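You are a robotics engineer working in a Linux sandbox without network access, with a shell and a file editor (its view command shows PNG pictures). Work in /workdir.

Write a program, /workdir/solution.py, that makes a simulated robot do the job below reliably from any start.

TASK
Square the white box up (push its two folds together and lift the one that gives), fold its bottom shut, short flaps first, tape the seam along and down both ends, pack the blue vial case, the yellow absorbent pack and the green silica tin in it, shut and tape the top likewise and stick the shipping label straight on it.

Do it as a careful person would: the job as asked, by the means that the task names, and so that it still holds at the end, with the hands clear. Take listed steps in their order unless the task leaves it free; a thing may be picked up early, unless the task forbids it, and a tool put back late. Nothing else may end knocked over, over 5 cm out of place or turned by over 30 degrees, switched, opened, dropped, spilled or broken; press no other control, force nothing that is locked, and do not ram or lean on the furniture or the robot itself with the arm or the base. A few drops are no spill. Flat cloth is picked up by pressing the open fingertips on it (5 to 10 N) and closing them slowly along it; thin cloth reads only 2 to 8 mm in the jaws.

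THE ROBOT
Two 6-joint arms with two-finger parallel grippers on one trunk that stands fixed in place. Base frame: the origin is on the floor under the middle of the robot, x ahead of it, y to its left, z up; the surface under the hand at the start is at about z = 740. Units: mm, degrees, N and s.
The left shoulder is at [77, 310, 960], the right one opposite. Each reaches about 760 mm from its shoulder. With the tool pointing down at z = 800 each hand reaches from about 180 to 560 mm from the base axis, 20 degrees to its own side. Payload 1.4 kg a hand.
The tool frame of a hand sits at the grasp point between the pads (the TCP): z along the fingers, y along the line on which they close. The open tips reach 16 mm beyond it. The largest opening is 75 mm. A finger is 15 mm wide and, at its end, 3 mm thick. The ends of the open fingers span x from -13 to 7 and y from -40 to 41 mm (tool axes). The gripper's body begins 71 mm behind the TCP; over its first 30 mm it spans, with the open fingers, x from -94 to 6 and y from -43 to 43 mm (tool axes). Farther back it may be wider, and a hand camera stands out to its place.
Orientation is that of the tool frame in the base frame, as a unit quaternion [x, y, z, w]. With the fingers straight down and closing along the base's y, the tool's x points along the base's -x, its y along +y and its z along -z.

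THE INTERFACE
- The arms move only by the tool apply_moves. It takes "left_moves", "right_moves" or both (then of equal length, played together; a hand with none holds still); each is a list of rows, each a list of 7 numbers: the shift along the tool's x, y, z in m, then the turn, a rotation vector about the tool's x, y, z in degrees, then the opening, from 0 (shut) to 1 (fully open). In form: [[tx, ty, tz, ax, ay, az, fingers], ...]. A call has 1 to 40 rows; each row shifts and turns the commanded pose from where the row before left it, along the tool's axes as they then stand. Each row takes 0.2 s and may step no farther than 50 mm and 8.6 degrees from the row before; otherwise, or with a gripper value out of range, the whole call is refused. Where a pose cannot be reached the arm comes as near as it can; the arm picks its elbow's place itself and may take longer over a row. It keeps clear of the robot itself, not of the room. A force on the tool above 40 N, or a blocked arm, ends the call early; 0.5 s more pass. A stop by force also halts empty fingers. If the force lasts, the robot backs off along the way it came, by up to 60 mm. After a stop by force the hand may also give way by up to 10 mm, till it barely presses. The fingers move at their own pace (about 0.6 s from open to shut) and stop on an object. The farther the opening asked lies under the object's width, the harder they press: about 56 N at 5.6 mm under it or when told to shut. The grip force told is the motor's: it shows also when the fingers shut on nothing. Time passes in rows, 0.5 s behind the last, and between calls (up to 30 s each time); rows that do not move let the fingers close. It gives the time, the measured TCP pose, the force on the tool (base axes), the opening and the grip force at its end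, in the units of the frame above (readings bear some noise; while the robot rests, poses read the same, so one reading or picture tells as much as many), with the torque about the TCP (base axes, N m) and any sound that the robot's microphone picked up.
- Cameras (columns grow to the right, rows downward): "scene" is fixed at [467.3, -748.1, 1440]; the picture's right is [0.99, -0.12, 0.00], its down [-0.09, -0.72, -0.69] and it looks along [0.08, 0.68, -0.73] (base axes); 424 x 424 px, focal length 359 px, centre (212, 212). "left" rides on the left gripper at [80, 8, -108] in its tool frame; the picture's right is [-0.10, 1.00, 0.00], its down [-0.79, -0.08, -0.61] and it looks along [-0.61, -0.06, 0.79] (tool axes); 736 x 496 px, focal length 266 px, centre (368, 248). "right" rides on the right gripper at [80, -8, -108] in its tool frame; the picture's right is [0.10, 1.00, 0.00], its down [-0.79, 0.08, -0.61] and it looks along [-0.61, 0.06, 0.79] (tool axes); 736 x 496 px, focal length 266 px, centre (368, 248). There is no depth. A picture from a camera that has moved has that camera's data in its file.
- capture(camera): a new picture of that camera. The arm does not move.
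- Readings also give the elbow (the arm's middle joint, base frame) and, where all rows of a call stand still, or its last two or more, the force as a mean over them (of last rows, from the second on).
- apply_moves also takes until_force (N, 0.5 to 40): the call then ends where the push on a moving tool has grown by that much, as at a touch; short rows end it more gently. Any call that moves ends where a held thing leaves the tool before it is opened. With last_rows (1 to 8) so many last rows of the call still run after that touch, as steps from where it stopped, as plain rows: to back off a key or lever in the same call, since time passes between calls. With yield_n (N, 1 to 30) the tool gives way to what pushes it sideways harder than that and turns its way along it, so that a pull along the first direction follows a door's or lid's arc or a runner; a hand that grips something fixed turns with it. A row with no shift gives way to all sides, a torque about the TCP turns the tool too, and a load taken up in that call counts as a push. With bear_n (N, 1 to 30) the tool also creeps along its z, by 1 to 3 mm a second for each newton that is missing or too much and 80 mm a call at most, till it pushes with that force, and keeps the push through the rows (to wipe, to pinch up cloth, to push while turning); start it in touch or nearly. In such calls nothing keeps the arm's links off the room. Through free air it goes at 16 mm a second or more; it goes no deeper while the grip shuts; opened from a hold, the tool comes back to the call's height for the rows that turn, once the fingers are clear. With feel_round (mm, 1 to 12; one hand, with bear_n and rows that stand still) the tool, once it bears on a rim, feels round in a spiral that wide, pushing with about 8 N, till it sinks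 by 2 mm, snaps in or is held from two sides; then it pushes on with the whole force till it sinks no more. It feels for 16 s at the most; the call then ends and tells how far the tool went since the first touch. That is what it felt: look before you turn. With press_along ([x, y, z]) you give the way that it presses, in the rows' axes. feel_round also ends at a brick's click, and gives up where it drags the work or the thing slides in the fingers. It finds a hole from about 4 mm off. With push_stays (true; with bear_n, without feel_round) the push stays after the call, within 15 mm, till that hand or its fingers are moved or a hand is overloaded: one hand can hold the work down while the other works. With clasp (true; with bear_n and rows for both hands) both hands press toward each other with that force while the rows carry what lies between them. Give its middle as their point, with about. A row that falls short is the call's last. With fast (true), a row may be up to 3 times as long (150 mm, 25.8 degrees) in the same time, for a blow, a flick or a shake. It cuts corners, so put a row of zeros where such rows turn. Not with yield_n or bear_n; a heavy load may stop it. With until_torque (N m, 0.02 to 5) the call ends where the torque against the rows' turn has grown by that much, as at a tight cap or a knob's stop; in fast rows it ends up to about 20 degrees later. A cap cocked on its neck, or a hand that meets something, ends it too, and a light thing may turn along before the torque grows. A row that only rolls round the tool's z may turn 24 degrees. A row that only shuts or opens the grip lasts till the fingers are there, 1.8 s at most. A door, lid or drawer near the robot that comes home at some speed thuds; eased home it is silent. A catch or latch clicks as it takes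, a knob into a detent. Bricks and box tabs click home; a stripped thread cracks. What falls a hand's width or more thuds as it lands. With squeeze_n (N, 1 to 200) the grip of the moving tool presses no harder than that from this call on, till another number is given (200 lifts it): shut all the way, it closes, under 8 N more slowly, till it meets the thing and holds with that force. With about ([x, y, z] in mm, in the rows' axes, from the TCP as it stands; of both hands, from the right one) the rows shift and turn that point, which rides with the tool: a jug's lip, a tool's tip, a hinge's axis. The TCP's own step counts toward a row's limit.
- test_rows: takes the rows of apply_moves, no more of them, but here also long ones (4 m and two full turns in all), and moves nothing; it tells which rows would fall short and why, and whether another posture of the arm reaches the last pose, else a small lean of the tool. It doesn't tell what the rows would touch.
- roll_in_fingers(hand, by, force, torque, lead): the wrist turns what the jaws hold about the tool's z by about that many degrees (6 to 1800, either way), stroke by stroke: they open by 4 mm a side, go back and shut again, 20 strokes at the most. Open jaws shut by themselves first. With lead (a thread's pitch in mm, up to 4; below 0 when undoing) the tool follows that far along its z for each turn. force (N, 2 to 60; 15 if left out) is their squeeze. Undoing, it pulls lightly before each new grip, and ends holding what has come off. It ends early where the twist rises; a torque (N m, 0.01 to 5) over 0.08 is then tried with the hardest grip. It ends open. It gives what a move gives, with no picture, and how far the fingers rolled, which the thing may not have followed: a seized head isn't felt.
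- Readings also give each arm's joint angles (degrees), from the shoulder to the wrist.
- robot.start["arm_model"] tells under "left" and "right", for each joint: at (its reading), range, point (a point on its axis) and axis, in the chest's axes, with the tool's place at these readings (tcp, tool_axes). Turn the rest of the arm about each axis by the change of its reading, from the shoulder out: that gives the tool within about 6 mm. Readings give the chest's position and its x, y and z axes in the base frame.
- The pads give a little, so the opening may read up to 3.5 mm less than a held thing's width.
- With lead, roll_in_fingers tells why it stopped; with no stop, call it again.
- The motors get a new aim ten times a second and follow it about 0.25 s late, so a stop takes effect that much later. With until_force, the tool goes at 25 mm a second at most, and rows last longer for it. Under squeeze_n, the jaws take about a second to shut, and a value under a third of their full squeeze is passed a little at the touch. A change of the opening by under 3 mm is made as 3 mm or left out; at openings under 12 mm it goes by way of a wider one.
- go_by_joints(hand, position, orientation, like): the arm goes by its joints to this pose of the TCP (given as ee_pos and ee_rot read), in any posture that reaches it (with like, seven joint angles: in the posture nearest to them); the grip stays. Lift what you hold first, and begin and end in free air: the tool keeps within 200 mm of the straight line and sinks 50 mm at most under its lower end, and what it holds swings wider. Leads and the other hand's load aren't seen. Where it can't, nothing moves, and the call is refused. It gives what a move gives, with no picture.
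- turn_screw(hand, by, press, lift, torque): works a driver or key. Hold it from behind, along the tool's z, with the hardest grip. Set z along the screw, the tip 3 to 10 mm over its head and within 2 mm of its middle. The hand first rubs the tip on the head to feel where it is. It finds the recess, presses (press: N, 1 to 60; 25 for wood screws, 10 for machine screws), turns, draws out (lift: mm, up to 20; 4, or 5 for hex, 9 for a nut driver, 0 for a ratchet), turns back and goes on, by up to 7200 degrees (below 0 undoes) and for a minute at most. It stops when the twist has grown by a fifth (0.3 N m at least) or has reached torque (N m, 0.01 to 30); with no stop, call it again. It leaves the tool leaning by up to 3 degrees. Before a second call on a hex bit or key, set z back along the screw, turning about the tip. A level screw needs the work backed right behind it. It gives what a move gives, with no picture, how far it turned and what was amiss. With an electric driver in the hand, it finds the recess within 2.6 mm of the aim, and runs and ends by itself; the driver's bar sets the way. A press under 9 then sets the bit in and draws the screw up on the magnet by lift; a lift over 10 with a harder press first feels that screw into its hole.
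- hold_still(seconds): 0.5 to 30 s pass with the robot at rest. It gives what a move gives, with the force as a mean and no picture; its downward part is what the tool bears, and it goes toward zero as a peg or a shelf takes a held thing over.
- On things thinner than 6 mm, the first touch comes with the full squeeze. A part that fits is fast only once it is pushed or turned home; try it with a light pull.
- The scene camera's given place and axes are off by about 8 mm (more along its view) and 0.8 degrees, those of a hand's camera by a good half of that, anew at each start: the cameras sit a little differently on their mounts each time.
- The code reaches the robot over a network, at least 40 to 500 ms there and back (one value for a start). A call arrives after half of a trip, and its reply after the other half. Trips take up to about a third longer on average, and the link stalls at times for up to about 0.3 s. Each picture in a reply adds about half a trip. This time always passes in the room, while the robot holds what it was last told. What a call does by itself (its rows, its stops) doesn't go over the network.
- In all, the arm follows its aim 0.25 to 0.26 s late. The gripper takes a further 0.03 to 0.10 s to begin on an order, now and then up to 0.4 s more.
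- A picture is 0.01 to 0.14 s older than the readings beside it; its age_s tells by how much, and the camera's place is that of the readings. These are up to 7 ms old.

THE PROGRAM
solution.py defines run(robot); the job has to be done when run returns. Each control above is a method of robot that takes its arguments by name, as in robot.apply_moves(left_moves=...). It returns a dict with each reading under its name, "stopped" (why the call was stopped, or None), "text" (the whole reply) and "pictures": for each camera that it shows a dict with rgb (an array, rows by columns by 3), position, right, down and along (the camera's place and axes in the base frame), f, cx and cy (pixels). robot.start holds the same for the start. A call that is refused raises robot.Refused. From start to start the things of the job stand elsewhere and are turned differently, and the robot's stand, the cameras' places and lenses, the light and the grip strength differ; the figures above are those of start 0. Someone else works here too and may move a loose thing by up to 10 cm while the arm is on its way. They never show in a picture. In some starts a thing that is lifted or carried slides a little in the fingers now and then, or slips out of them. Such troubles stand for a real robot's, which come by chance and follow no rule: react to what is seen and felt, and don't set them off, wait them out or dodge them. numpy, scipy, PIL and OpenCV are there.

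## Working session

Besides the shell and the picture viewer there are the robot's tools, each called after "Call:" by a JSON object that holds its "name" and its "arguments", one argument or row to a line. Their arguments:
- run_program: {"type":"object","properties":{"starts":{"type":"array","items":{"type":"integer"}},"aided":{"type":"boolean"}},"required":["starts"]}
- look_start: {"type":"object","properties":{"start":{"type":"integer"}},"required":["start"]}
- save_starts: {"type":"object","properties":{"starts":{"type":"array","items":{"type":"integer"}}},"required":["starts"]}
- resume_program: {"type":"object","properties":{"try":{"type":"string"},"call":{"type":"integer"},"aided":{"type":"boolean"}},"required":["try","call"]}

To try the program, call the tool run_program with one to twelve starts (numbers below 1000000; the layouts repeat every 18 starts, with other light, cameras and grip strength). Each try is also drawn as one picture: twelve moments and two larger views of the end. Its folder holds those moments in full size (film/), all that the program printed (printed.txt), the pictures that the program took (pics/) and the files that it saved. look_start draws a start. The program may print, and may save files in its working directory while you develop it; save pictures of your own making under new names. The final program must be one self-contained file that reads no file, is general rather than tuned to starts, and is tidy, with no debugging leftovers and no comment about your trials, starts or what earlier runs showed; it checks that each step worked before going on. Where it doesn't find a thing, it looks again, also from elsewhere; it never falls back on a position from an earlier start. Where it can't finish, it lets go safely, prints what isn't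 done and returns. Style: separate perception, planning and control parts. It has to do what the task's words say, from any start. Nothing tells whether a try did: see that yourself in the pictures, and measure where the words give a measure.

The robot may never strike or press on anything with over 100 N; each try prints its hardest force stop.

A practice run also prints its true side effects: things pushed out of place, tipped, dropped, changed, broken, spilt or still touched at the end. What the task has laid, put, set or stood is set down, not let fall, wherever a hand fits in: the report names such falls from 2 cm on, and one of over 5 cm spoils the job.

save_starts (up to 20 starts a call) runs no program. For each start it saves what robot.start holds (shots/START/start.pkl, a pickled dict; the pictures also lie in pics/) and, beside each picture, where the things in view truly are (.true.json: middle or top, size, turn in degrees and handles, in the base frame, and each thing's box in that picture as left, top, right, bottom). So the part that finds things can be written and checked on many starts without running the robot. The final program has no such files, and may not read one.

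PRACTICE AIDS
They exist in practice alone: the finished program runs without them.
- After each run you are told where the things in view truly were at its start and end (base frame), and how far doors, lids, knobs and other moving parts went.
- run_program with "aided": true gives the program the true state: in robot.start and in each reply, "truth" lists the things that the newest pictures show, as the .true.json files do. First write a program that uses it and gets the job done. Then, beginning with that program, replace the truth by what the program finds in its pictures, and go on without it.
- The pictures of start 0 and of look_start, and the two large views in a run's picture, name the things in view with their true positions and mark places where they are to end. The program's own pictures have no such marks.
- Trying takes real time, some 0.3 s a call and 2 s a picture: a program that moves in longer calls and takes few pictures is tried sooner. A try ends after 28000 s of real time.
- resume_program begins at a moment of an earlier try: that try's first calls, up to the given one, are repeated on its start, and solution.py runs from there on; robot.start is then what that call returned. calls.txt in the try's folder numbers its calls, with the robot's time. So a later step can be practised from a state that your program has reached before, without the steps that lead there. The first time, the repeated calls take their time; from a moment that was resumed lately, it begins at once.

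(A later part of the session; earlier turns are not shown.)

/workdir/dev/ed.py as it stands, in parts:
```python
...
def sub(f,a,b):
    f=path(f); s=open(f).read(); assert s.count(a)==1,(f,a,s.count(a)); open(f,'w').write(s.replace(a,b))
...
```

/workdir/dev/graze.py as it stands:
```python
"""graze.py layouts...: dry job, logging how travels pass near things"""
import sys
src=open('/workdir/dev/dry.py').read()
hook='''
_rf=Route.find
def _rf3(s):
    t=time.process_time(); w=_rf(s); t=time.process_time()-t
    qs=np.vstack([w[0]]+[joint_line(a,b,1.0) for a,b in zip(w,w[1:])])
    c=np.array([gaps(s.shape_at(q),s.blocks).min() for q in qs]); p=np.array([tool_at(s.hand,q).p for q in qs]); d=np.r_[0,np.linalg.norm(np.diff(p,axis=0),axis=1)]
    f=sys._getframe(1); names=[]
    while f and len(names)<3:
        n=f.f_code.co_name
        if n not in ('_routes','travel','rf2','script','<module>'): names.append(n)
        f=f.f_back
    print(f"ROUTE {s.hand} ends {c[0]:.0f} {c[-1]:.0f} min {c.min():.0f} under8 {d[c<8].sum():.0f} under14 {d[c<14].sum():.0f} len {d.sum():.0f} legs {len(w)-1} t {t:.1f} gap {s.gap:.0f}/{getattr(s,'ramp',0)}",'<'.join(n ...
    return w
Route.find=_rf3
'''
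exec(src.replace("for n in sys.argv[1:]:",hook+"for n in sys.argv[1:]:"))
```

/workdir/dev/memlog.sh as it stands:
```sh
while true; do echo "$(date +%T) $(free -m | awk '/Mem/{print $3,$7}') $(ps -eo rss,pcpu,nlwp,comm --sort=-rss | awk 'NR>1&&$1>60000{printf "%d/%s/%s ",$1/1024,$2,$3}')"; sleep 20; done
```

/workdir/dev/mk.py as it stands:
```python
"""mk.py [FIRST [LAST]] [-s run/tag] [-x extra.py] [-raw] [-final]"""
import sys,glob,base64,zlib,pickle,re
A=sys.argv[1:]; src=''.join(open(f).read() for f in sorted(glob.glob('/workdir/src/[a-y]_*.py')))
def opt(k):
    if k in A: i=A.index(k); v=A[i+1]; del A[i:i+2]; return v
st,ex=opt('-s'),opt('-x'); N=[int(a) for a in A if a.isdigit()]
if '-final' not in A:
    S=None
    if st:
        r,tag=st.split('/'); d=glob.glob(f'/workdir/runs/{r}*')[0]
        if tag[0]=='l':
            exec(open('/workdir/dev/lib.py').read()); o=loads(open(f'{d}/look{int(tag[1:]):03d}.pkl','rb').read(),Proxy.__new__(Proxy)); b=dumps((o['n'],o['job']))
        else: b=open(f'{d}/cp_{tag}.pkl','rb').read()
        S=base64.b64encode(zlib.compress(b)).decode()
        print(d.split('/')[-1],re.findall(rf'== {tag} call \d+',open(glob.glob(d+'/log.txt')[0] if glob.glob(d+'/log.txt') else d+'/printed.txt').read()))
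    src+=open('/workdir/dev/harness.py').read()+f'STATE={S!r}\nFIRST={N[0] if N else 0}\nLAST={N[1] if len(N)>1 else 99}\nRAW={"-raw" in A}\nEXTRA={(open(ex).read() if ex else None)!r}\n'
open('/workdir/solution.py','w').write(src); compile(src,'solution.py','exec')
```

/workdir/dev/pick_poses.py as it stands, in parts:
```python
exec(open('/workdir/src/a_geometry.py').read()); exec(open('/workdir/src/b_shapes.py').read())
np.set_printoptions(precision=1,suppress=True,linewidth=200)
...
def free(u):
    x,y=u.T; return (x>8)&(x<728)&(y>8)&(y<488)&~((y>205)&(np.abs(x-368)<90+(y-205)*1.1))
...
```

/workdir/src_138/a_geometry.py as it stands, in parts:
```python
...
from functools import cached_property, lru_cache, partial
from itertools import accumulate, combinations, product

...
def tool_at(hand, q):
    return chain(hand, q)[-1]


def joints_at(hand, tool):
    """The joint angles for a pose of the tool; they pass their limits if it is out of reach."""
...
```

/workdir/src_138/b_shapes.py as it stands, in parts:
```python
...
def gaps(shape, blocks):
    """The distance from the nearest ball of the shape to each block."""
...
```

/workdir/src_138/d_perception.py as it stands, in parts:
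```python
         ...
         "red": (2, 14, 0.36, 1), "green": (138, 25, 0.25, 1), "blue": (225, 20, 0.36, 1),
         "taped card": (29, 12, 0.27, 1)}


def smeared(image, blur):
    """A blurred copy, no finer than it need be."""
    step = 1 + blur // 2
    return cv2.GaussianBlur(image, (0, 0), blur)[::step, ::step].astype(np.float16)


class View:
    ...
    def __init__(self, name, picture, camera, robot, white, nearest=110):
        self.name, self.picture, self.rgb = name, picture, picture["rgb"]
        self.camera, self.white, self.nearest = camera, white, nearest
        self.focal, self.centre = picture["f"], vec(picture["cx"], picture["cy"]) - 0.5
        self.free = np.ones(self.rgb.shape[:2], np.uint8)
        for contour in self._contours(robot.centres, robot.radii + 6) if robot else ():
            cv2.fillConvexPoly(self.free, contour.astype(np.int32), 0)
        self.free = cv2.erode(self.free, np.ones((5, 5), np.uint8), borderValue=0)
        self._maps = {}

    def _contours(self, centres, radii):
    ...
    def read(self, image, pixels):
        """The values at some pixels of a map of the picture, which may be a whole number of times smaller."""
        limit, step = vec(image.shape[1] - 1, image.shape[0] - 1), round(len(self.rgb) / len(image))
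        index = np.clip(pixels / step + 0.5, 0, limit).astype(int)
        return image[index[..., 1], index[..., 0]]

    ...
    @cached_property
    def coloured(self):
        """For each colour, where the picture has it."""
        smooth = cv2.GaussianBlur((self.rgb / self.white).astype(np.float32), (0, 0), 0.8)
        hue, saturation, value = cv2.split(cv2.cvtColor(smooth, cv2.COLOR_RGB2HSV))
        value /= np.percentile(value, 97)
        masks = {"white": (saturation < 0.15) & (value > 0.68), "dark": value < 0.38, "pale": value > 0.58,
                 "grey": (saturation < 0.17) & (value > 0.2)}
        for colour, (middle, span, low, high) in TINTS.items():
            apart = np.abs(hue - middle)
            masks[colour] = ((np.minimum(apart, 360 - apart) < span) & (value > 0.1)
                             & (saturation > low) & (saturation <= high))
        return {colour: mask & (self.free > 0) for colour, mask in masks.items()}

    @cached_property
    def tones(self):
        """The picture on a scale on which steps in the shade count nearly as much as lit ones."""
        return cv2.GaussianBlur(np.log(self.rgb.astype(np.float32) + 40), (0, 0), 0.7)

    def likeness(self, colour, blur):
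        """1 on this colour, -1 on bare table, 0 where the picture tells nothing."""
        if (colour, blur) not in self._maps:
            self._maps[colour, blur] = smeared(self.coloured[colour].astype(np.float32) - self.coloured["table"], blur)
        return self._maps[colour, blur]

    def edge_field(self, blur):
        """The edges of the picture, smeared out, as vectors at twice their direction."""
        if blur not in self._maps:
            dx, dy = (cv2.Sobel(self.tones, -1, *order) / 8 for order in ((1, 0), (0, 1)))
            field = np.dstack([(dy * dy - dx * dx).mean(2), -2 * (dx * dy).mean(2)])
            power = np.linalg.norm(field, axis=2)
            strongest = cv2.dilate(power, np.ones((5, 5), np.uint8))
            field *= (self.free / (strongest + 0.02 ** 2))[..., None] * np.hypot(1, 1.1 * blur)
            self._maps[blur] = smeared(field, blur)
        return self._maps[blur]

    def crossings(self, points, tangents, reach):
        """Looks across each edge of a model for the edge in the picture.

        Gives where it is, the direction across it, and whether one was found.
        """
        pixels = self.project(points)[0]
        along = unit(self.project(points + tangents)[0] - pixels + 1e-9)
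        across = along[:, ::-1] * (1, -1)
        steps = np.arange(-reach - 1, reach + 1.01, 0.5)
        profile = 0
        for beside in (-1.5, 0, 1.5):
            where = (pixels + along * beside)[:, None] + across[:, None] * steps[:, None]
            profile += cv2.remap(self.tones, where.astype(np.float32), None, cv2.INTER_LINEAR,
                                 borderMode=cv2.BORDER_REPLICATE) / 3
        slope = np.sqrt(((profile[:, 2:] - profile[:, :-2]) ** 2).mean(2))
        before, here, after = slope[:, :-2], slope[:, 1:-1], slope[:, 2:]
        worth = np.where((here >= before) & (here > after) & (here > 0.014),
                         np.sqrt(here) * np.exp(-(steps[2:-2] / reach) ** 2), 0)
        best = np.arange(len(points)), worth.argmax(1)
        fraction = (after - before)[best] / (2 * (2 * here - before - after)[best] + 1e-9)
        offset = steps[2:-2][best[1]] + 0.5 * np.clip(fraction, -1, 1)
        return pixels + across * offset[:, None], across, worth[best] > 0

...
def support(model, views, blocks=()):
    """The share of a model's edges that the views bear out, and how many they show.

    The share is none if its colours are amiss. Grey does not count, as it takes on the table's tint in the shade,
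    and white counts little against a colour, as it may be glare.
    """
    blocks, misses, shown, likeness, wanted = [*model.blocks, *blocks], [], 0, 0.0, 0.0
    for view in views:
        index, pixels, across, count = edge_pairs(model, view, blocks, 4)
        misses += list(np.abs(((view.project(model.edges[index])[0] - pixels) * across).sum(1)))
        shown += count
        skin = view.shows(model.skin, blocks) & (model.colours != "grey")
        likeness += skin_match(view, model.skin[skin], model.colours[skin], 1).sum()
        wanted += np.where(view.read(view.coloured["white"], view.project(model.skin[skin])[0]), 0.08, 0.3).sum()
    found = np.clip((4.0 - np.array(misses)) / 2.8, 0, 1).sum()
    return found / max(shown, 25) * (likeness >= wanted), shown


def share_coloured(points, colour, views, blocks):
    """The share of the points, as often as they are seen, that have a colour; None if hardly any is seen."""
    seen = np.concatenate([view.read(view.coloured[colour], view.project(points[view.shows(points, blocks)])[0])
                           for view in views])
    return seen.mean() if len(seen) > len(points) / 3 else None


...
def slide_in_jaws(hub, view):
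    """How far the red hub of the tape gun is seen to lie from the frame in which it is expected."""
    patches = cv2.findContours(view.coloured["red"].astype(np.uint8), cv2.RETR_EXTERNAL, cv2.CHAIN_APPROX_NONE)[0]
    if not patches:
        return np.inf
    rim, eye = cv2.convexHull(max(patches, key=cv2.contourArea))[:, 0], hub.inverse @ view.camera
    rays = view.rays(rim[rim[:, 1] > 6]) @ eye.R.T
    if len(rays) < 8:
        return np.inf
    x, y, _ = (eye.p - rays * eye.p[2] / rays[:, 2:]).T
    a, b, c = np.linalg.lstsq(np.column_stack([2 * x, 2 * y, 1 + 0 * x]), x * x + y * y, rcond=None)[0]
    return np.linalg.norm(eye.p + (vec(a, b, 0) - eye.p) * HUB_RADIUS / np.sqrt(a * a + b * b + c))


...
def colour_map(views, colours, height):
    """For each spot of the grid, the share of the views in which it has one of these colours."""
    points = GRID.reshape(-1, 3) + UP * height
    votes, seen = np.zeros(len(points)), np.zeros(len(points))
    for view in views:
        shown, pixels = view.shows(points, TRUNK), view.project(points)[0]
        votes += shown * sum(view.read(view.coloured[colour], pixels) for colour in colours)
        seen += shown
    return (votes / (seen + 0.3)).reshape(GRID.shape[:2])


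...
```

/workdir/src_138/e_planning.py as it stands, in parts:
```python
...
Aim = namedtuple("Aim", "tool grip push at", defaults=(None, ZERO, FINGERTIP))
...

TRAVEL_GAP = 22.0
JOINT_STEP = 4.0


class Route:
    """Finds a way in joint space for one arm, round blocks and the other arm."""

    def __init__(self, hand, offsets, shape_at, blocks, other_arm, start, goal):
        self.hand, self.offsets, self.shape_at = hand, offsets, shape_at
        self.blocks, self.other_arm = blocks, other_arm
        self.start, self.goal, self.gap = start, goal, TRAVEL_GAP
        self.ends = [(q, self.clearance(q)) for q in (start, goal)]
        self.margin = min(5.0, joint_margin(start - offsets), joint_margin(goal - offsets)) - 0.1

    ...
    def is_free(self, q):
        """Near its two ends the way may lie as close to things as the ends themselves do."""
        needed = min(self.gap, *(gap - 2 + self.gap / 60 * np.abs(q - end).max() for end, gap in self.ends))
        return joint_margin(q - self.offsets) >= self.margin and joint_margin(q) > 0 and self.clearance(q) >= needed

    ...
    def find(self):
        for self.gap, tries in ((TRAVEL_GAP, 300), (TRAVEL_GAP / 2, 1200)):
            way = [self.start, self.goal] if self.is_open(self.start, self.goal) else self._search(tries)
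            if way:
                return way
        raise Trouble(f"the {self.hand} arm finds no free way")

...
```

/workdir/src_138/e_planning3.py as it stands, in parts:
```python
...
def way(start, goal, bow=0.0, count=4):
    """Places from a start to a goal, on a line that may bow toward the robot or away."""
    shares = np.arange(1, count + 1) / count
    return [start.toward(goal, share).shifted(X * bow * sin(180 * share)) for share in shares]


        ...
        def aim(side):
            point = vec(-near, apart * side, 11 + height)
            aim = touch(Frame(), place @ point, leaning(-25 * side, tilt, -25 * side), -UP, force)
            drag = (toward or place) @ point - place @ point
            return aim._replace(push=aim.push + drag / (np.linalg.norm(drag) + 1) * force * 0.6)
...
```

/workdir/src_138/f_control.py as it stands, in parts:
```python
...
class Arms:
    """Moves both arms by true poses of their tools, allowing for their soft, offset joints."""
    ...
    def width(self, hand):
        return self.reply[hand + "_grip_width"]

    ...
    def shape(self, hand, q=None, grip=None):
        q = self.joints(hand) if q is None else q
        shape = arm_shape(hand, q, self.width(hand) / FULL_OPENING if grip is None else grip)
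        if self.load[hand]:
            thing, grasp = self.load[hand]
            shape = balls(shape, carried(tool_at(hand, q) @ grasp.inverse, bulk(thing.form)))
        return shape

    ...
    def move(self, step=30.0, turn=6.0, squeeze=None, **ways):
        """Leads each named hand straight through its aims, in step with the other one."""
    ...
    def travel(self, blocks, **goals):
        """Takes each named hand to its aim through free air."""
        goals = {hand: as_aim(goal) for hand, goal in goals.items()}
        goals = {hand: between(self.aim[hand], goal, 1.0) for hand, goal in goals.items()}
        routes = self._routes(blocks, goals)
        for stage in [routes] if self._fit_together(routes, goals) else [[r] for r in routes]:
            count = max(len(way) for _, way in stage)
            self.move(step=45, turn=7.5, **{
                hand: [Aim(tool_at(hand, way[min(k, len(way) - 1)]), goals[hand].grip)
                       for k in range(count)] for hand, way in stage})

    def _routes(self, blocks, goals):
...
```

```bash
cd /workdir; export OMP_NUM_THREADS=1; cat > dev/t.py <<'E'
from ed import *
f='e_planning.py'
sub(f,'''TRAVEL_GAP = 22.0
JOINT_STEP = 4.0
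''','''TRAVEL_GAP = 22.0
JOINT_STEP = 4.0
# What is asked of a way, strictest first: its gap, the turn of a joint within which it is to
# gain that gap from either end, and the number of tries at finding it.
DEMANDS = ((TRAVEL_GAP, 10, 60), (TRAVEL_GAP, 25, 60), (TRAVEL_GAP, 60, 300), (TRAVEL_GAP / 2, 60, 1200))
''')
sub(f,'''        self.start, self.goal, self.gap = start, goal, TRAVEL_GAP
''','''        self.start, self.goal = start, goal
        self.gap, self.ramp, _ = DEMANDS[0]
''')
sub(f,'''        needed = min(self.gap, *(gap - 2 + self.gap / 60 * np.abs(q - end).max() for end, gap in self.ends))
''','''        needed = min(self.gap, *(gap - 2 + self.gap / self.ramp * np.abs(q - end).max() for end, gap in self.ends))
''')
sub(f,'''        for self.gap, tries in ((TRAVEL_GAP, 300), (TRAVEL_GAP / 2, 1200)):
''','''        for self.gap, self.ramp, tries in DEMANDS:
''')
f='d_perception.py'
sub(f,'''        self._maps = {}
''','''        self._likenesses, self._edge_fields = {}, {}
''')
sub(f,'''    def coloured(self):
        """For each colour, where the picture has it."""
''','''    def _colour_bits(self):
''')
sub(f,'''        return {colour: mask & (self.free > 0) for colour, mask in masks.items()}
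''','''        return {colour: np.packbits(mask & (self.free > 0), axis=1) for colour, mask in masks.items()}

    def coloured(self, colour):
        """1 where the picture has a colour, else 0."""
        return np.unpackbits(self._colour_bits[colour], axis=1, count=self.free.shape[1])
''')
sub(f,'''        return cv2.GaussianBlur(np.log(self.rgb.astype(np.float32) + 40), (0, 0), 0.7)
''','''        tones = cv2.GaussianBlur(np.log(self.rgb.astype(np.float32) + 40), (0, 0), 0.7)
        return (tones * TONE_SCALE).astype(np.uint16)
''')
sub(f,'''        if (colour, blur) not in self._maps:
            self._maps[colour, blur] = smeared(self.coloured[colour].astype(np.float32) - self.coloured["table"], blur)
        return self._maps[colour, blur]
''','''        maps = self._likenesses
        if (colour, blur) not in maps:
            if len(maps) == 8:
                del maps[next(iter(maps))]
            maps[colour, blur] = smeared(self.coloured(colour).astype(np.float32) - self.coloured("table"), blur)
        return maps[colour, blur]
''')
sub(f,'''        if blur not in self._maps:
            dx, dy = (cv2.Sobel(self.tones, -1, *order) / 8 for order in ((1, 0), (0, 1)))
''','''        if blur not in self._edge_fields:
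            dx, dy = (cv2.Sobel(self.tones, cv2.CV_32F, *order) / (8 * TONE_SCALE) for order in ((1, 0), (0, 1)))
''')
sub(f,'''            self._maps[blur] = smeared(field, blur)
        return self._maps[blur]
''','''            self._edge_fields[blur] = smeared(field, blur)
        return self._edge_fields[blur]
''')
sub(f,'''                                 borderMode=cv2.BORDER_REPLICATE) / 3
''','''                                 borderMode=cv2.BORDER_REPLICATE) / (3 * TONE_SCALE)
''')
sub(f,'''view.coloured["white"]''','''view.coloured("white")''')
sub(f,'''np.concatenate([view.read(view.coloured[colour], view''','''np.concatenate([view.read(view.coloured(colour), view''')
sub(f,'''view.coloured["red"].astype(np.uint8)''','''view.coloured("red")''')
sub(f,'''sum(view.read(view.coloured[colour], pixels)''','''sum(view.read(view.coloured(colour), pixels)''')
sub(f,'''         "taped card": (29, 12, 0.27, 1)}
''','''         "taped card": (29, 12, 0.27, 1)}
TONE_SCALE = 10000
''')
E
cat dev/ed.py; PYTHONPATH=dev python dev/t.py; grep -n "coloured\[" src/*.py dev/harness.py; sed -n '/^class Bench/,/^class Eyes/p' src/d_perception.py; python dev/mem.py 138_start105 2>&1 | cut -c1-250
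```

```text
def path(f): return '/workdir/src/'+f.replace('src/','').replace('.py','')+'.py'
def sub(f,a,b):
    f=path(f); s=open(f).read(); assert s.count(a)==1,(f,a,s.count(a)); open(f,'w').write(s.replace(a,b))
def cut(f,a,b,new):
    f=path(f); s=open(f).read(); assert s.count(a)==1,(f,a,s.count(a)); i=s.index(a); j=s.index(b,i) if b else len(s); open(f,'w').write(s[:i]+new+s[j:])
class Bench:
    """What is known of the table and of the things on it."""

    def __init__(self):
        self.things = {}
        self.near, self.right, self.left = GRID_X[0], GRID_Y[0], GRID_Y[-1]

    @property
    def table(self):
        return block((self.near + 400, (self.left + self.right) / 2, TABLE - 50), (800, self.left - self.right, 100))

    @property
    def floor(self):
        """The floor round the table, over which nothing is to be carried."""
        return [block((x, y, 0), (2000, 2000, 100))
                for x, y in ((self.near - 1000, 0), (500, self.right - 1000), (500, self.left + 1000))]

    @property
    def fixtures(self):
        """The trunk, and the wall that may stand at the table's left edge."""
        return [*TRUNK, block((self.near + 200, self.left + 90, TABLE + 400), (1400, 200, 1000))]

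    def blocks(self, *without):
        """Everything that stands on the table or about it."""
        things = [thing for name, thing in self.things.items() if name not in without]
        return self.fixtures + [b for thing in things for b in thing.model.blocks]

    def put(self, thing):
        self.things[thing.name] = thing

    def inset(self, points):
        """How far points lie inside the table's edges."""
        x, y = points[..., 0], points[..., 1]
        return np.minimum(x - self.near, np.minimum(y - self.right, self.left - y))

    def measure_table(self, views):
        bare = colour_map(views, ["table"], 0) > 0.45
        rows, columns = np.flatnonzero(bare.sum(1) > 30), np.flatnonzero(bare.sum(0) > 12)
        if not len(rows) or not len(columns):
            raise Trouble("the table is not to be seen")
        self.near, self.right, self.left = GRID_X[rows[0]], GRID_Y[columns[0]], GRID_Y[columns[-1]]

    def spot(self, name, views):
        """Where on the table the thing's colours show best, if anywhere."""
        colours, height, width = CLUES[name][:3]
        within = self.inset(GRID) > 25 * (name in (FEEDER, LEAFLET, BOX))
        if name in (FLAT, BOX, LEAFLET):
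            within &= (GRID[..., 0] > 700) if name == LEAFLET else (GRID[..., 0] < 640)
        share = cv2.GaussianBlur(colour_map(views, colours, height) * within, (0, 0), width / 15)
        return GRID.reshape(-1, 3)[share.argmax()] if share.max() > 0.2 else None

    def find(self, name, views, others=()):
        """Looks for a thing as it is expected, then anywhere, also in the other states given.

        Tells whether it was found.
        """
        blocks, known = self.blocks(name), self.things.get(name)

        def guesses():
            if known:
                yield [(known, 0, 0), *((thing, 20, 8) for thing in (known, *others))]
                yield [(thing, 105, 25) for thing in (known, *others)]
            spot = self.spot(name, views)
            if spot is not None:
                place = level(750 if name == LEAFLET else spot[0], spot[1], known.place.yaw if known else 0)
                states = (*(known or thing_at(name, place, lost=True)).ways_up, *others)
                yield [(thing.at(place), *CLUES[name][3:]) for thing in states]

        best, most = None, 0
        for group in guesses():
            for guess, reach, turn in group:
                if not telling(views, guess):
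                    continue
                thing = fit_thing(guess, reach, turn, telling(views, guess), blocks)
                share, shown = support(thing.model, telling(views, thing), blocks)
                evidence = (share - 0.45) * shown / len(thing.model.edges)
                if share > LIKELY and evidence > 1.1 * most:
                    best, most, sure = thing, evidence, share > SURE
            if best and sure:
                break
        if best:
            self.put(best)
        return bool(best)

    def review(self, views, *without):
        """Finds anew the things that the views show to have left their places."""
        for name, thing in list(self.things.items()):
            if name not in without and name in LOOSE:
                share, shown = support(thing.model, telling(views, thing), self.blocks(name))
                if shown > 25 and share < LIKELY:
                    self.find(name, views)


class Eyes:
(113, 113, 418)
mount_from_fingers  (117, 150, 418) 0.1s
mount_from_fingers  (117, 152, 418) 0.1s
matched_rays  (134, 204, 495) 1.5s
fit_features  (138, 204, 499) 0.6s
fit_things  (219, 219, 579) 1.3s
{'left': array([-0.4, -0. , -0.5, -0.5,  1.2,  0.5]), 'right': array([ 0.1, -0. ,  0.2,  1.1,  2.8,  0.4])}
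find blue vial case (255, 255, 615) 1.4s
find yellow absorbent pack (255, 255, 615) 0.3s
find green silica tin (255, 255, 615) 0.3s
find tape gun (267, 279, 627) 1.8s
find label feeder (265, 279, 624) 0.9s
find leaflet (268, 279, 628) 0.9s
find flat box (271, 279, 631) 0.5s
(271, 279, 631) {'flat box': '(447,43,-1)', 'blue vial case': '(637,209,-33)', 'yellow absorbent pack': '(345,287,-94)', 'green silica tin': '(347,-222,-0)', 'tape gun': '(510,-290,9)', 'label feeder': '(599,381,-1)', 'leaflet': '(750,38,-1)'} 12.996
```

```bash
cd /workdir; export OMP_NUM_THREADS=1; (python dev/graze.py r130_start68 r130_start69 r130_start70 > /tmp/g1.txt 2>&1 & python dev/graze.py r130_start71 r130_start72 r130_start73 > /tmp/g2.txt 2>&1; wait); grep -h "DONE\|BROKE" /tmp/g[12].txt; grep -h ROUTE /tmp/g[12].txt | awk '{c[$19]++; t[$19]+=$17; l+=$13; g[$15]++} END{for(k in c) print k,c[k],t[k]; print l; for(k in g) print "legs",k,g[k]}'; grep -h ROUTE /tmp/g[12].txt | awk '$11>15' | sort -k11 -n -r | head -40;  grep -h ROUTE /tmp/g[12].txt | awk '$19!="22/10"' | head -30
```

```text
DONE r130_start68 379 934 117
DONE r130_start69 373 918 80
DONE r130_start70 375 925 54
DONE r130_start71 359 900 73
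DONE r130_start72 377 916 70
DONE r130_start73 364 902 65
22/10 1068 34
22/60 1 0.4
22/25 1 0.2
157388
legs 1 852
legs 2 156
legs 3 49
legs 4 13
ROUTE right ends 0 71 min 0 under8 20 under14 61 len 784 legs 2 t 0.2 gap 22/10 prepare<bend<fold_long
ROUTE right ends 0 71 min 0 under8 17 under14 60 len 594 legs 4 t 0.5 gap 22/10 prepare<bend<fold_long
ROUTE right ends 0 71 min 0 under8 12 under14 59 len 464 legs 2 t 0.2 gap 22/10 prepare<bend<fold_long
ROUTE right ends 0 71 min 0 under8 28 under14 46 len 726 legs 3 t 0.3 gap 22/10 prepare<bend<fold_long
ROUTE right ends 0 71 min 0 under8 29 under14 39 len 714 legs 2 t 0.2 gap 22/10 prepare<bend<fold_long
ROUTE right ends 0 71 min 0 under8 29 under14 38 len 727 legs 3 t 0.3 gap 22/10 prepare<bend<fold_long
ROUTE right ends 0 71 min 0 under8 26 under14 35 len 565 legs 2 t 0.3 gap 22/10 prepare<bend<fold_long
ROUTE right ends 1 71 min 0 under8 25 under14 34 len 689 legs 3 t 0.4 gap 22/10 prepare<bend<fold_long
ROUTE left ends 1 71 min 0 under8 21 under14 34 len 242 legs 3 t 0.1 gap 22/10 square_up
ROUTE left ends 0 71 min 0 under8 23 under14 34 len 379 legs 3 t 0.2 gap 22/10 square_up
ROUTE right ends 0 71 min 0 under8 25 under14 33 len 513 legs 2 t 0.2 gap 22/10 prepare<bend<fold_long
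ROUTE left ends 1 71 min 0 under8 20 under14 31 len 317 legs 2 t 0.2 gap 22/10 square_up
ROUTE right ends 0 71 min 0 under8 20 under14 30 len 532 legs 2 t 0.2 gap 22/10 prepare<bend<fold_long
ROUTE right ends 0 71 min 0 under8 18 under14 30 len 400 legs 2 t 0.1 gap 22/10 prepare<prepare_packing<carry_in
ROUTE left ends 1 71 min 1 under8 17 under14 30 len 264 legs 3 t 0.2 gap 22/10 square_up
ROUTE right ends 0 71 min 0 under8 19 under14 29 len 539 legs 2 t 0.2 gap 22/10 prepare<bend<fold_long
ROUTE right ends 3 71 min 3 under8 11 under14 26 len 477 legs 2 t 0.1 gap 22/10 prepare<prepare_packing<carry_in
ROUTE left ends 0 71 min 0 under8 13 under14 26 len 273 legs 2 t 0.1 gap 22/10 prepare<prepare_packing<carry_in
ROUTE left ends 0 71 min 0 under8 17 under14 25 len 381 legs 2 t 0.3 gap 22/10 square_up
ROUTE left ends 3 71 min 3 under8 10 under14 24 len 279 legs 2 t 0.1 gap 22/10 prepare<prepare_packing<carry_in
ROUTE left ends 3 44 min 3 under8 9 under14 24 len 247 legs 2 t 0.2 gap 22/10 prepare<prepare_packing<carry_in
ROUTE left ends 1 71 min 0 under8 15 under14 22 len 394 legs 2 t 0.3 gap 22/10 square_up
ROUTE right ends 2 71 min 2 under8 11 under14 21 len 465 legs 2 t 0.1 gap 22/10 prepare<prepare_packing<carry_in
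ROUTE right ends 1 71 min 0 under8 13 under14 21 len 401 legs 2 t 0.2 gap 22/10 prepare<prepare_packing<carry_in
ROUTE left ends 2 71 min 2 under8 8 under14 20 len 218 legs 2 t 0.1 gap 22/10 prepare<prepare_packing<carry_in
ROUTE right ends 2 71 min 2 under8 7 under14 17 len 210 legs 2 t 0.1 gap 22/10 prepare<bend<bend_short
ROUTE left ends 6 26 min 6 under8 4 under14 16 len 248 legs 2 t 0.1 gap 22/10 prepare<lay_down<turn_over
ROUTE left ends 18 11 min 11 under8 0 under14 7 len 430 legs 4 t 0.2 gap 22/25 prepare<stand_up
ROUTE left ends 42 20 min 20 under8 0 under14 0 len 328 legs 3 t 0.4 gap 22/60 prepare<shift<make_room
```

```bash
cd /workdir; export OMP_NUM_THREADS=1; python - <<'E'
s=open('/workdir/dev/graze.py').read()
s=s.replace("""'<'.join(names))""","""'<'.join(names),f"now {gaps(JOB.arms.shape(s.hand,s.start),s.blocks).min():.0f} w {JOB.arms.width(s.hand):.0f}->{75*s.shape_at.keywords['grip']:.0f} after",LASTBY.get(s.hand))""")
s=s.replace("Route.find=_rf3","""Route.find=_rf3
LASTBY={}
_fo=Arms._play
def _fo2(s,tracks,o):
    f=sys._getframe(1)
    while f.f_code.co_name in ('follow','grip','move'): f=f.f_back
    for h in tracks: LASTBY[h]=f.f_code.co_name
    return _fo(s,tracks,o)
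Arms._play=_fo2""")
open('/workdir/dev/graze.py','w').write(s)
E
(python dev/graze.py r130_start74 r130_start75 r130_start76 > /tmp/g1.txt 2>&1 & python dev/graze.py r130_start77 r132_start78 r132_start79 > /tmp/g2.txt 2>&1; wait); grep -h "DONE\|BROKE" /tmp/g[12].txt; grep -h ROUTE /tmp/g[12].txt | awk '$4<10||$5<10{print $NF,$20,$2,"ends",$4,$5,"now",$22,$24,"u8",$9}' | sort | column -t | awk '{k=$1" "$2" "$3; a[k]=a[k]" ["$5","$6" now "$8" "$9"]"} END{for(k in a) print k,a[k]}' | cut -c1-330
```

```text
DONE r130_start74 385 936 79
DONE r130_start75 376 917 67
DONE r130_start76 374 913 72
DONE r130_start77 365 908 64
DONE r132_start78 377 919 83
DONE r132_start79 379 931 82bash: column: command not found
```

```bash
cd /workdir; grep -h ROUTE /tmp/g[12].txt | awk '$4<10||$5<10{print $NF,$20,$2,"ends",$4,$5,"now",$22,$24,"u8",$9}' | sort | awk '{k=$1" "$2" "$3; a[k]=a[k]" ["$5","$6" now "$8" "$9"]"} END{for(k in a) print k,a[k]}' | cut -c1-330 | sort; sed -n '/^@recipe(left_toward=(-110/,/^@recipe(station=((470/p' src/e_planning3.py
```

```text
shift prepare<bend<bend_short right  [0,69 now 29 0->75] [1,71 now 29 0->75] [2,71 now 30 0->75]
shift prepare<bend<fold_long right  [0,71 now 23 0->75] [0,71 now 23 0->75] [0,71 now 23 0->75] [0,71 now 23 0->75] [0,71 now 23 0->75] [0,71 now 25 0->75] [0,71 now 26 0->75] [0,71 now 26 0->75] [0,71 now 26 0->75] [0,71 now 26 0->75] [0,71 now 26 0->75] [0,71 now 30 0->75]
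shift prepare<lay_down<turn_over left  [5,26 now 30 0->75] [5,26 now 30 0->75] [5,26 now 30 0->75] [6,23 now 30 0->75] [6,23 now 30 0->75] [6,26 now 30 0->75]
shift prepare<lay_down<turn_over right  [7,26 now 30 0->75] [7,26 now 30 0->75] [7,26 now 30 0->75] [8,26 now 30 0->75] [8,26 now 30 0->75] [8,26 now 30 0->75]
shift prepare<prepare_packing<carry_in left  [0,71 now 29 0->75] [0,71 now 29 0->75] [2,71 now 30 0->75] [9,44 now 30 0->75]
shift prepare<prepare_packing<carry_in right  [1,49 now 29 0->75] [4,71 now 30 0->75] [4,71 now 30 0->75] [4,71 now 30 0->75] [7,71 now 30 0->75]
shift prepare<script_for_gun<return_gun right  [8,35 now 29 0->52] [8,35 now 29 0->52]
shift prepare<stand_up right  [9,28 now 24 0->45]
square_up square_up left  [0,71 now 21 0->75] [0,71 now 21 0->75] [1,71 now 21 0->75] [1,71 now 21 0->75] [1,71 now 21 0->75] [1,71 now 21 0->75]
@recipe(left_toward=(-110, -50, -10), left_tilt=(20, 45, 70), right_toward=(10, 55, 120), right_tilt=(20, 42, 70),
        left_roll=(-100, 0, 100), right_roll=(-100, 0, 100), follow=(0, 0.5, 1), near=(-25, 0, 25),
        up=(-15, 10, 30), bow=(-60, 0, 60))
def shifting(carton, goal, left_toward, left_tilt, right_toward, right_tilt, left_roll, right_roll,
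             follow, near, up, bow):
    """Two fingertips, one on each end wall, slide the box over the table."""
    lean = {SIDE["left"]: leaning(left_toward, left_tilt, left_toward + left_roll),
            SIDE["right"]: leaning(right_toward, right_tilt, right_toward + right_roll)}

    def hold(place, gap, force=0, raised=0):
        middle = (carton.place.yaw + goal.yaw) / 2
        turn = rot_z(follow * (place.yaw - middle) + (middle - 90) / 2 - place.yaw)
        point = vec(0, near, carton.attitude.p[2] + up + raised) - X * up * sin(carton.lean) * sin(carton.tip)
        return both(lambda side: touch(place, point + X * side * (END_WALL + gap), turn @ lean[side], -side * X, force))

    script, beyond = Script(), past(carton.place, goal, 5, 2.5 * (carton.tip != 90))
    script.add("ready", carton.solid, **hold(carton.place, 28, raised=10))
    script.add("take", carton.solid, **hold(carton.place, 0))
    for place in (carton.place, *way(carton.place, beyond, bow)):
        script.add("shift", carton.at(place).solid, **hold(place, 0, 8))
    script.add("leave", **hold(beyond, 0))
    script.add("leave", carton.at(goal).solid, **hold(goal, 28, raised=10))
    return script


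SLACK, UPPER_LAYER = 8.0, 10.2


@recipe(station=((450, 500, 560), (-260, -100, 100), (-25, 0, 25)),
        left_toward=(-115, -90, -50), left_tilt=(20, 28, 36), right_lean=(15, 18, 26), right_forward=(5, 14, 30))
def opening(box, height, left_toward, left_tilt, right_lean, right_forward):
    """One open finger of the right hand pushes its fold toward the other and carries it up by friction.

    It takes the walls well past square, so that they spring back to about square. The fold gives
    only if that finger is on the upper layer alone and the left hand's on the lower one.
    """
    start = 0 if box.name == FLAT else 90 - box.lean
    floor = flattened(box).place @ Frame(Y * SLACK)

    def raised_to(angle):
        return Carton(BOX, floor @ lying(angle), tip=90, lean=90 - angle)

    def stop(force=0, down=6, back=0, raised=0):
        point = (0, 185 + back, raised + 6 * sin(left_tilt))
        return touch(floor, point, leaning(left_toward, left_tilt), -Y, force, down=down)

    def finger(angle, gap, z, push=ZERO):
        R, tip = axes((tan(right_forward), tan(right_lean), -1), (-1, 0.15, 0)), vec(6, -FULL_OPENING / 2, 16)
        point = vec(0, -35 - 150 * cos(angle) - gap, 150 * sin(angle) + z)
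        return Aim(floor @ placing(tip, point, R), 1.0, floor.R @ push, tip)

    def fold(angle, force, raised=0):
        return finger(angle, 0, 3.5 + raised, vec(0, cos(angle), -sin(angle)) * force)

    script, away = Script(), SLACK + 14
    script.add("ready", box.model, left=stop(0, 0, 0, 35), right=finger(start, away, 40))
    script.add("sound", box.model, left=stop(0, 0), right=finger(start, away, min(height, 1)))
    script.add("sound", left=stop(), right=finger(start, away, min(height, 1), -4 * UP))
    for gap, force in ((12, 0), (-6, 0), (0, 10 * (start < 15))):
        script.add("take", left=stop(force), right=finger(start, gap, height, Y * force))
    for angle, force in ((9, 12), (9, 28), (16, 22), (28, 14), (45, 9), (60, 8), (75, 8), (90, 8)):
        if angle > start:
            script.add("lift" if angle < 50 else "raise", left=stop(force * cos(angle)), right=fold(angle, force))
    script.add("clear", raised_to(90).model, left=stop(0, 0, 8, 0))
    script.add("clear", raised_to(90).model, left=stop(0, 0, 20, 40))
    script.add("rest", raised_to(135).model, left=REST["left"])
    script.add("shear", right=fold(105, 8))
    for angle, force, raised in ((120, 6, 0), (132, 5, 0), (141, 5, 0), (128, 4, 0), (112, 2, 0),
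                                 (96, 0, 0), (84, 0, 12), (84, 0, 40)):
        script.add("over", right=fold(angle, force, raised))
    script.result = raised_to(85)
    return script.then(standing_up(script.result, y=np.clip(script.result.place.p[1], -100, 60)))


reopening = opening.given(height=-6).at(((450, 500, 560), (-240, -80, 110), (65, 90, 115)))


@recipe(station=((470, 510, 570), (-170, -20, 130), (65, 90, 115)),
```

```bash
cd /workdir; export OMP_NUM_THREADS=1; cat > dev/t.py <<'E'
from ed import *
f='f_control.py'
sub(f,'''            count = max(len(way) for _, way in stage)
            self.move(step=45, turn=7.5, **{
                hand: [Aim(tool_at(hand, way[min(k, len(way) - 1)]), goals[hand].grip)
                       for k in range(count)] for hand, way in stage})
''','''            self.move(45, 7.5, **{hand: self._aims_along(hand, way, goals[hand].grip, blocks) for hand, way in stage})

    def _aims_along(self, hand, way, grip, blocks):
        """The fingers keep their opening until there is room for the new one."""
        passed = [joints_at(hand, self.aim[hand].tool), *way][:len(way) - 1]
        cramped = list(takewhile(lambda q: gaps(self.shape(hand, q, grip), blocks).min() < TRAVEL_GAP / 2, passed))
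        return [Aim(tool_at(hand, q), None if k < len(cramped) else grip) for k, q in enumerate(way)]
''')
sub('a_geometry.py','import accumulate, combinations, product','import accumulate, combinations, product, takewhile')
E
PYTHONPATH=dev python dev/t.py; python dev/lint.py; (python dev/graze.py r130_start68 r130_start69 r130_start70 r130_start71 r130_start72 r130_start73 r130_start74 r130_start75 r130_start76 > /tmp/g1.txt 2>&1 & python dev/graze.py r130_start77 r132_start78 r132_start79 r132_start80 r132_start81 r132_start82 r132_start83 r132_start84 r132_start85 > /tmp/g2.txt 2>&1; wait); grep -h "DONE\|BROKE" /tmp/g[12].txt
```

```text
unused []
dups []
2988 lines
Still running in the background as job /tmp/bash_jobs.1000/3ed8d9209540 (pid 12307).
```

```bash
cd /workdir; grep -h "DONE\|BROKE" /tmp/g[12].txt | tr '\n' ';'; grep -h ROUTE /tmp/g[12].txt | awk '{c[$19]++; t[$19]+=$17} END{for(k in c) print k,c[k],t[k]}'; python dev/mk.py; (bash dev/memlog.sh > /tmp/memlog.txt 2>&1 &)
```

```text
DONE r130_start68 379 934 128;DONE r130_start69 373 918 83;DONE r130_start70 375 925 60;DONE r130_start71 374 915 102;DONE r130_start72 376 920 79;DONE r130_start73 364 897 64;DONE r130_start74 381 932 75;DONE r130_start75 376 917 63;DONE r130_start76 381 938 93;DONE r130_start77 365 908 69;DONE r132_start78 377 919 90;DONE r132_start79 379 931 79;DONE r132_start80 358 893 68;DONE r132_start81 376 917 82;DONE r132_start82 372 919 64;DONE r132_start83 379 932 91;DONE r132_start84 358 890 66;DONE r132_start85 379 934 68;22/10 3223 113.7
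22/60 3 1.8
22/25 4 1.5
```

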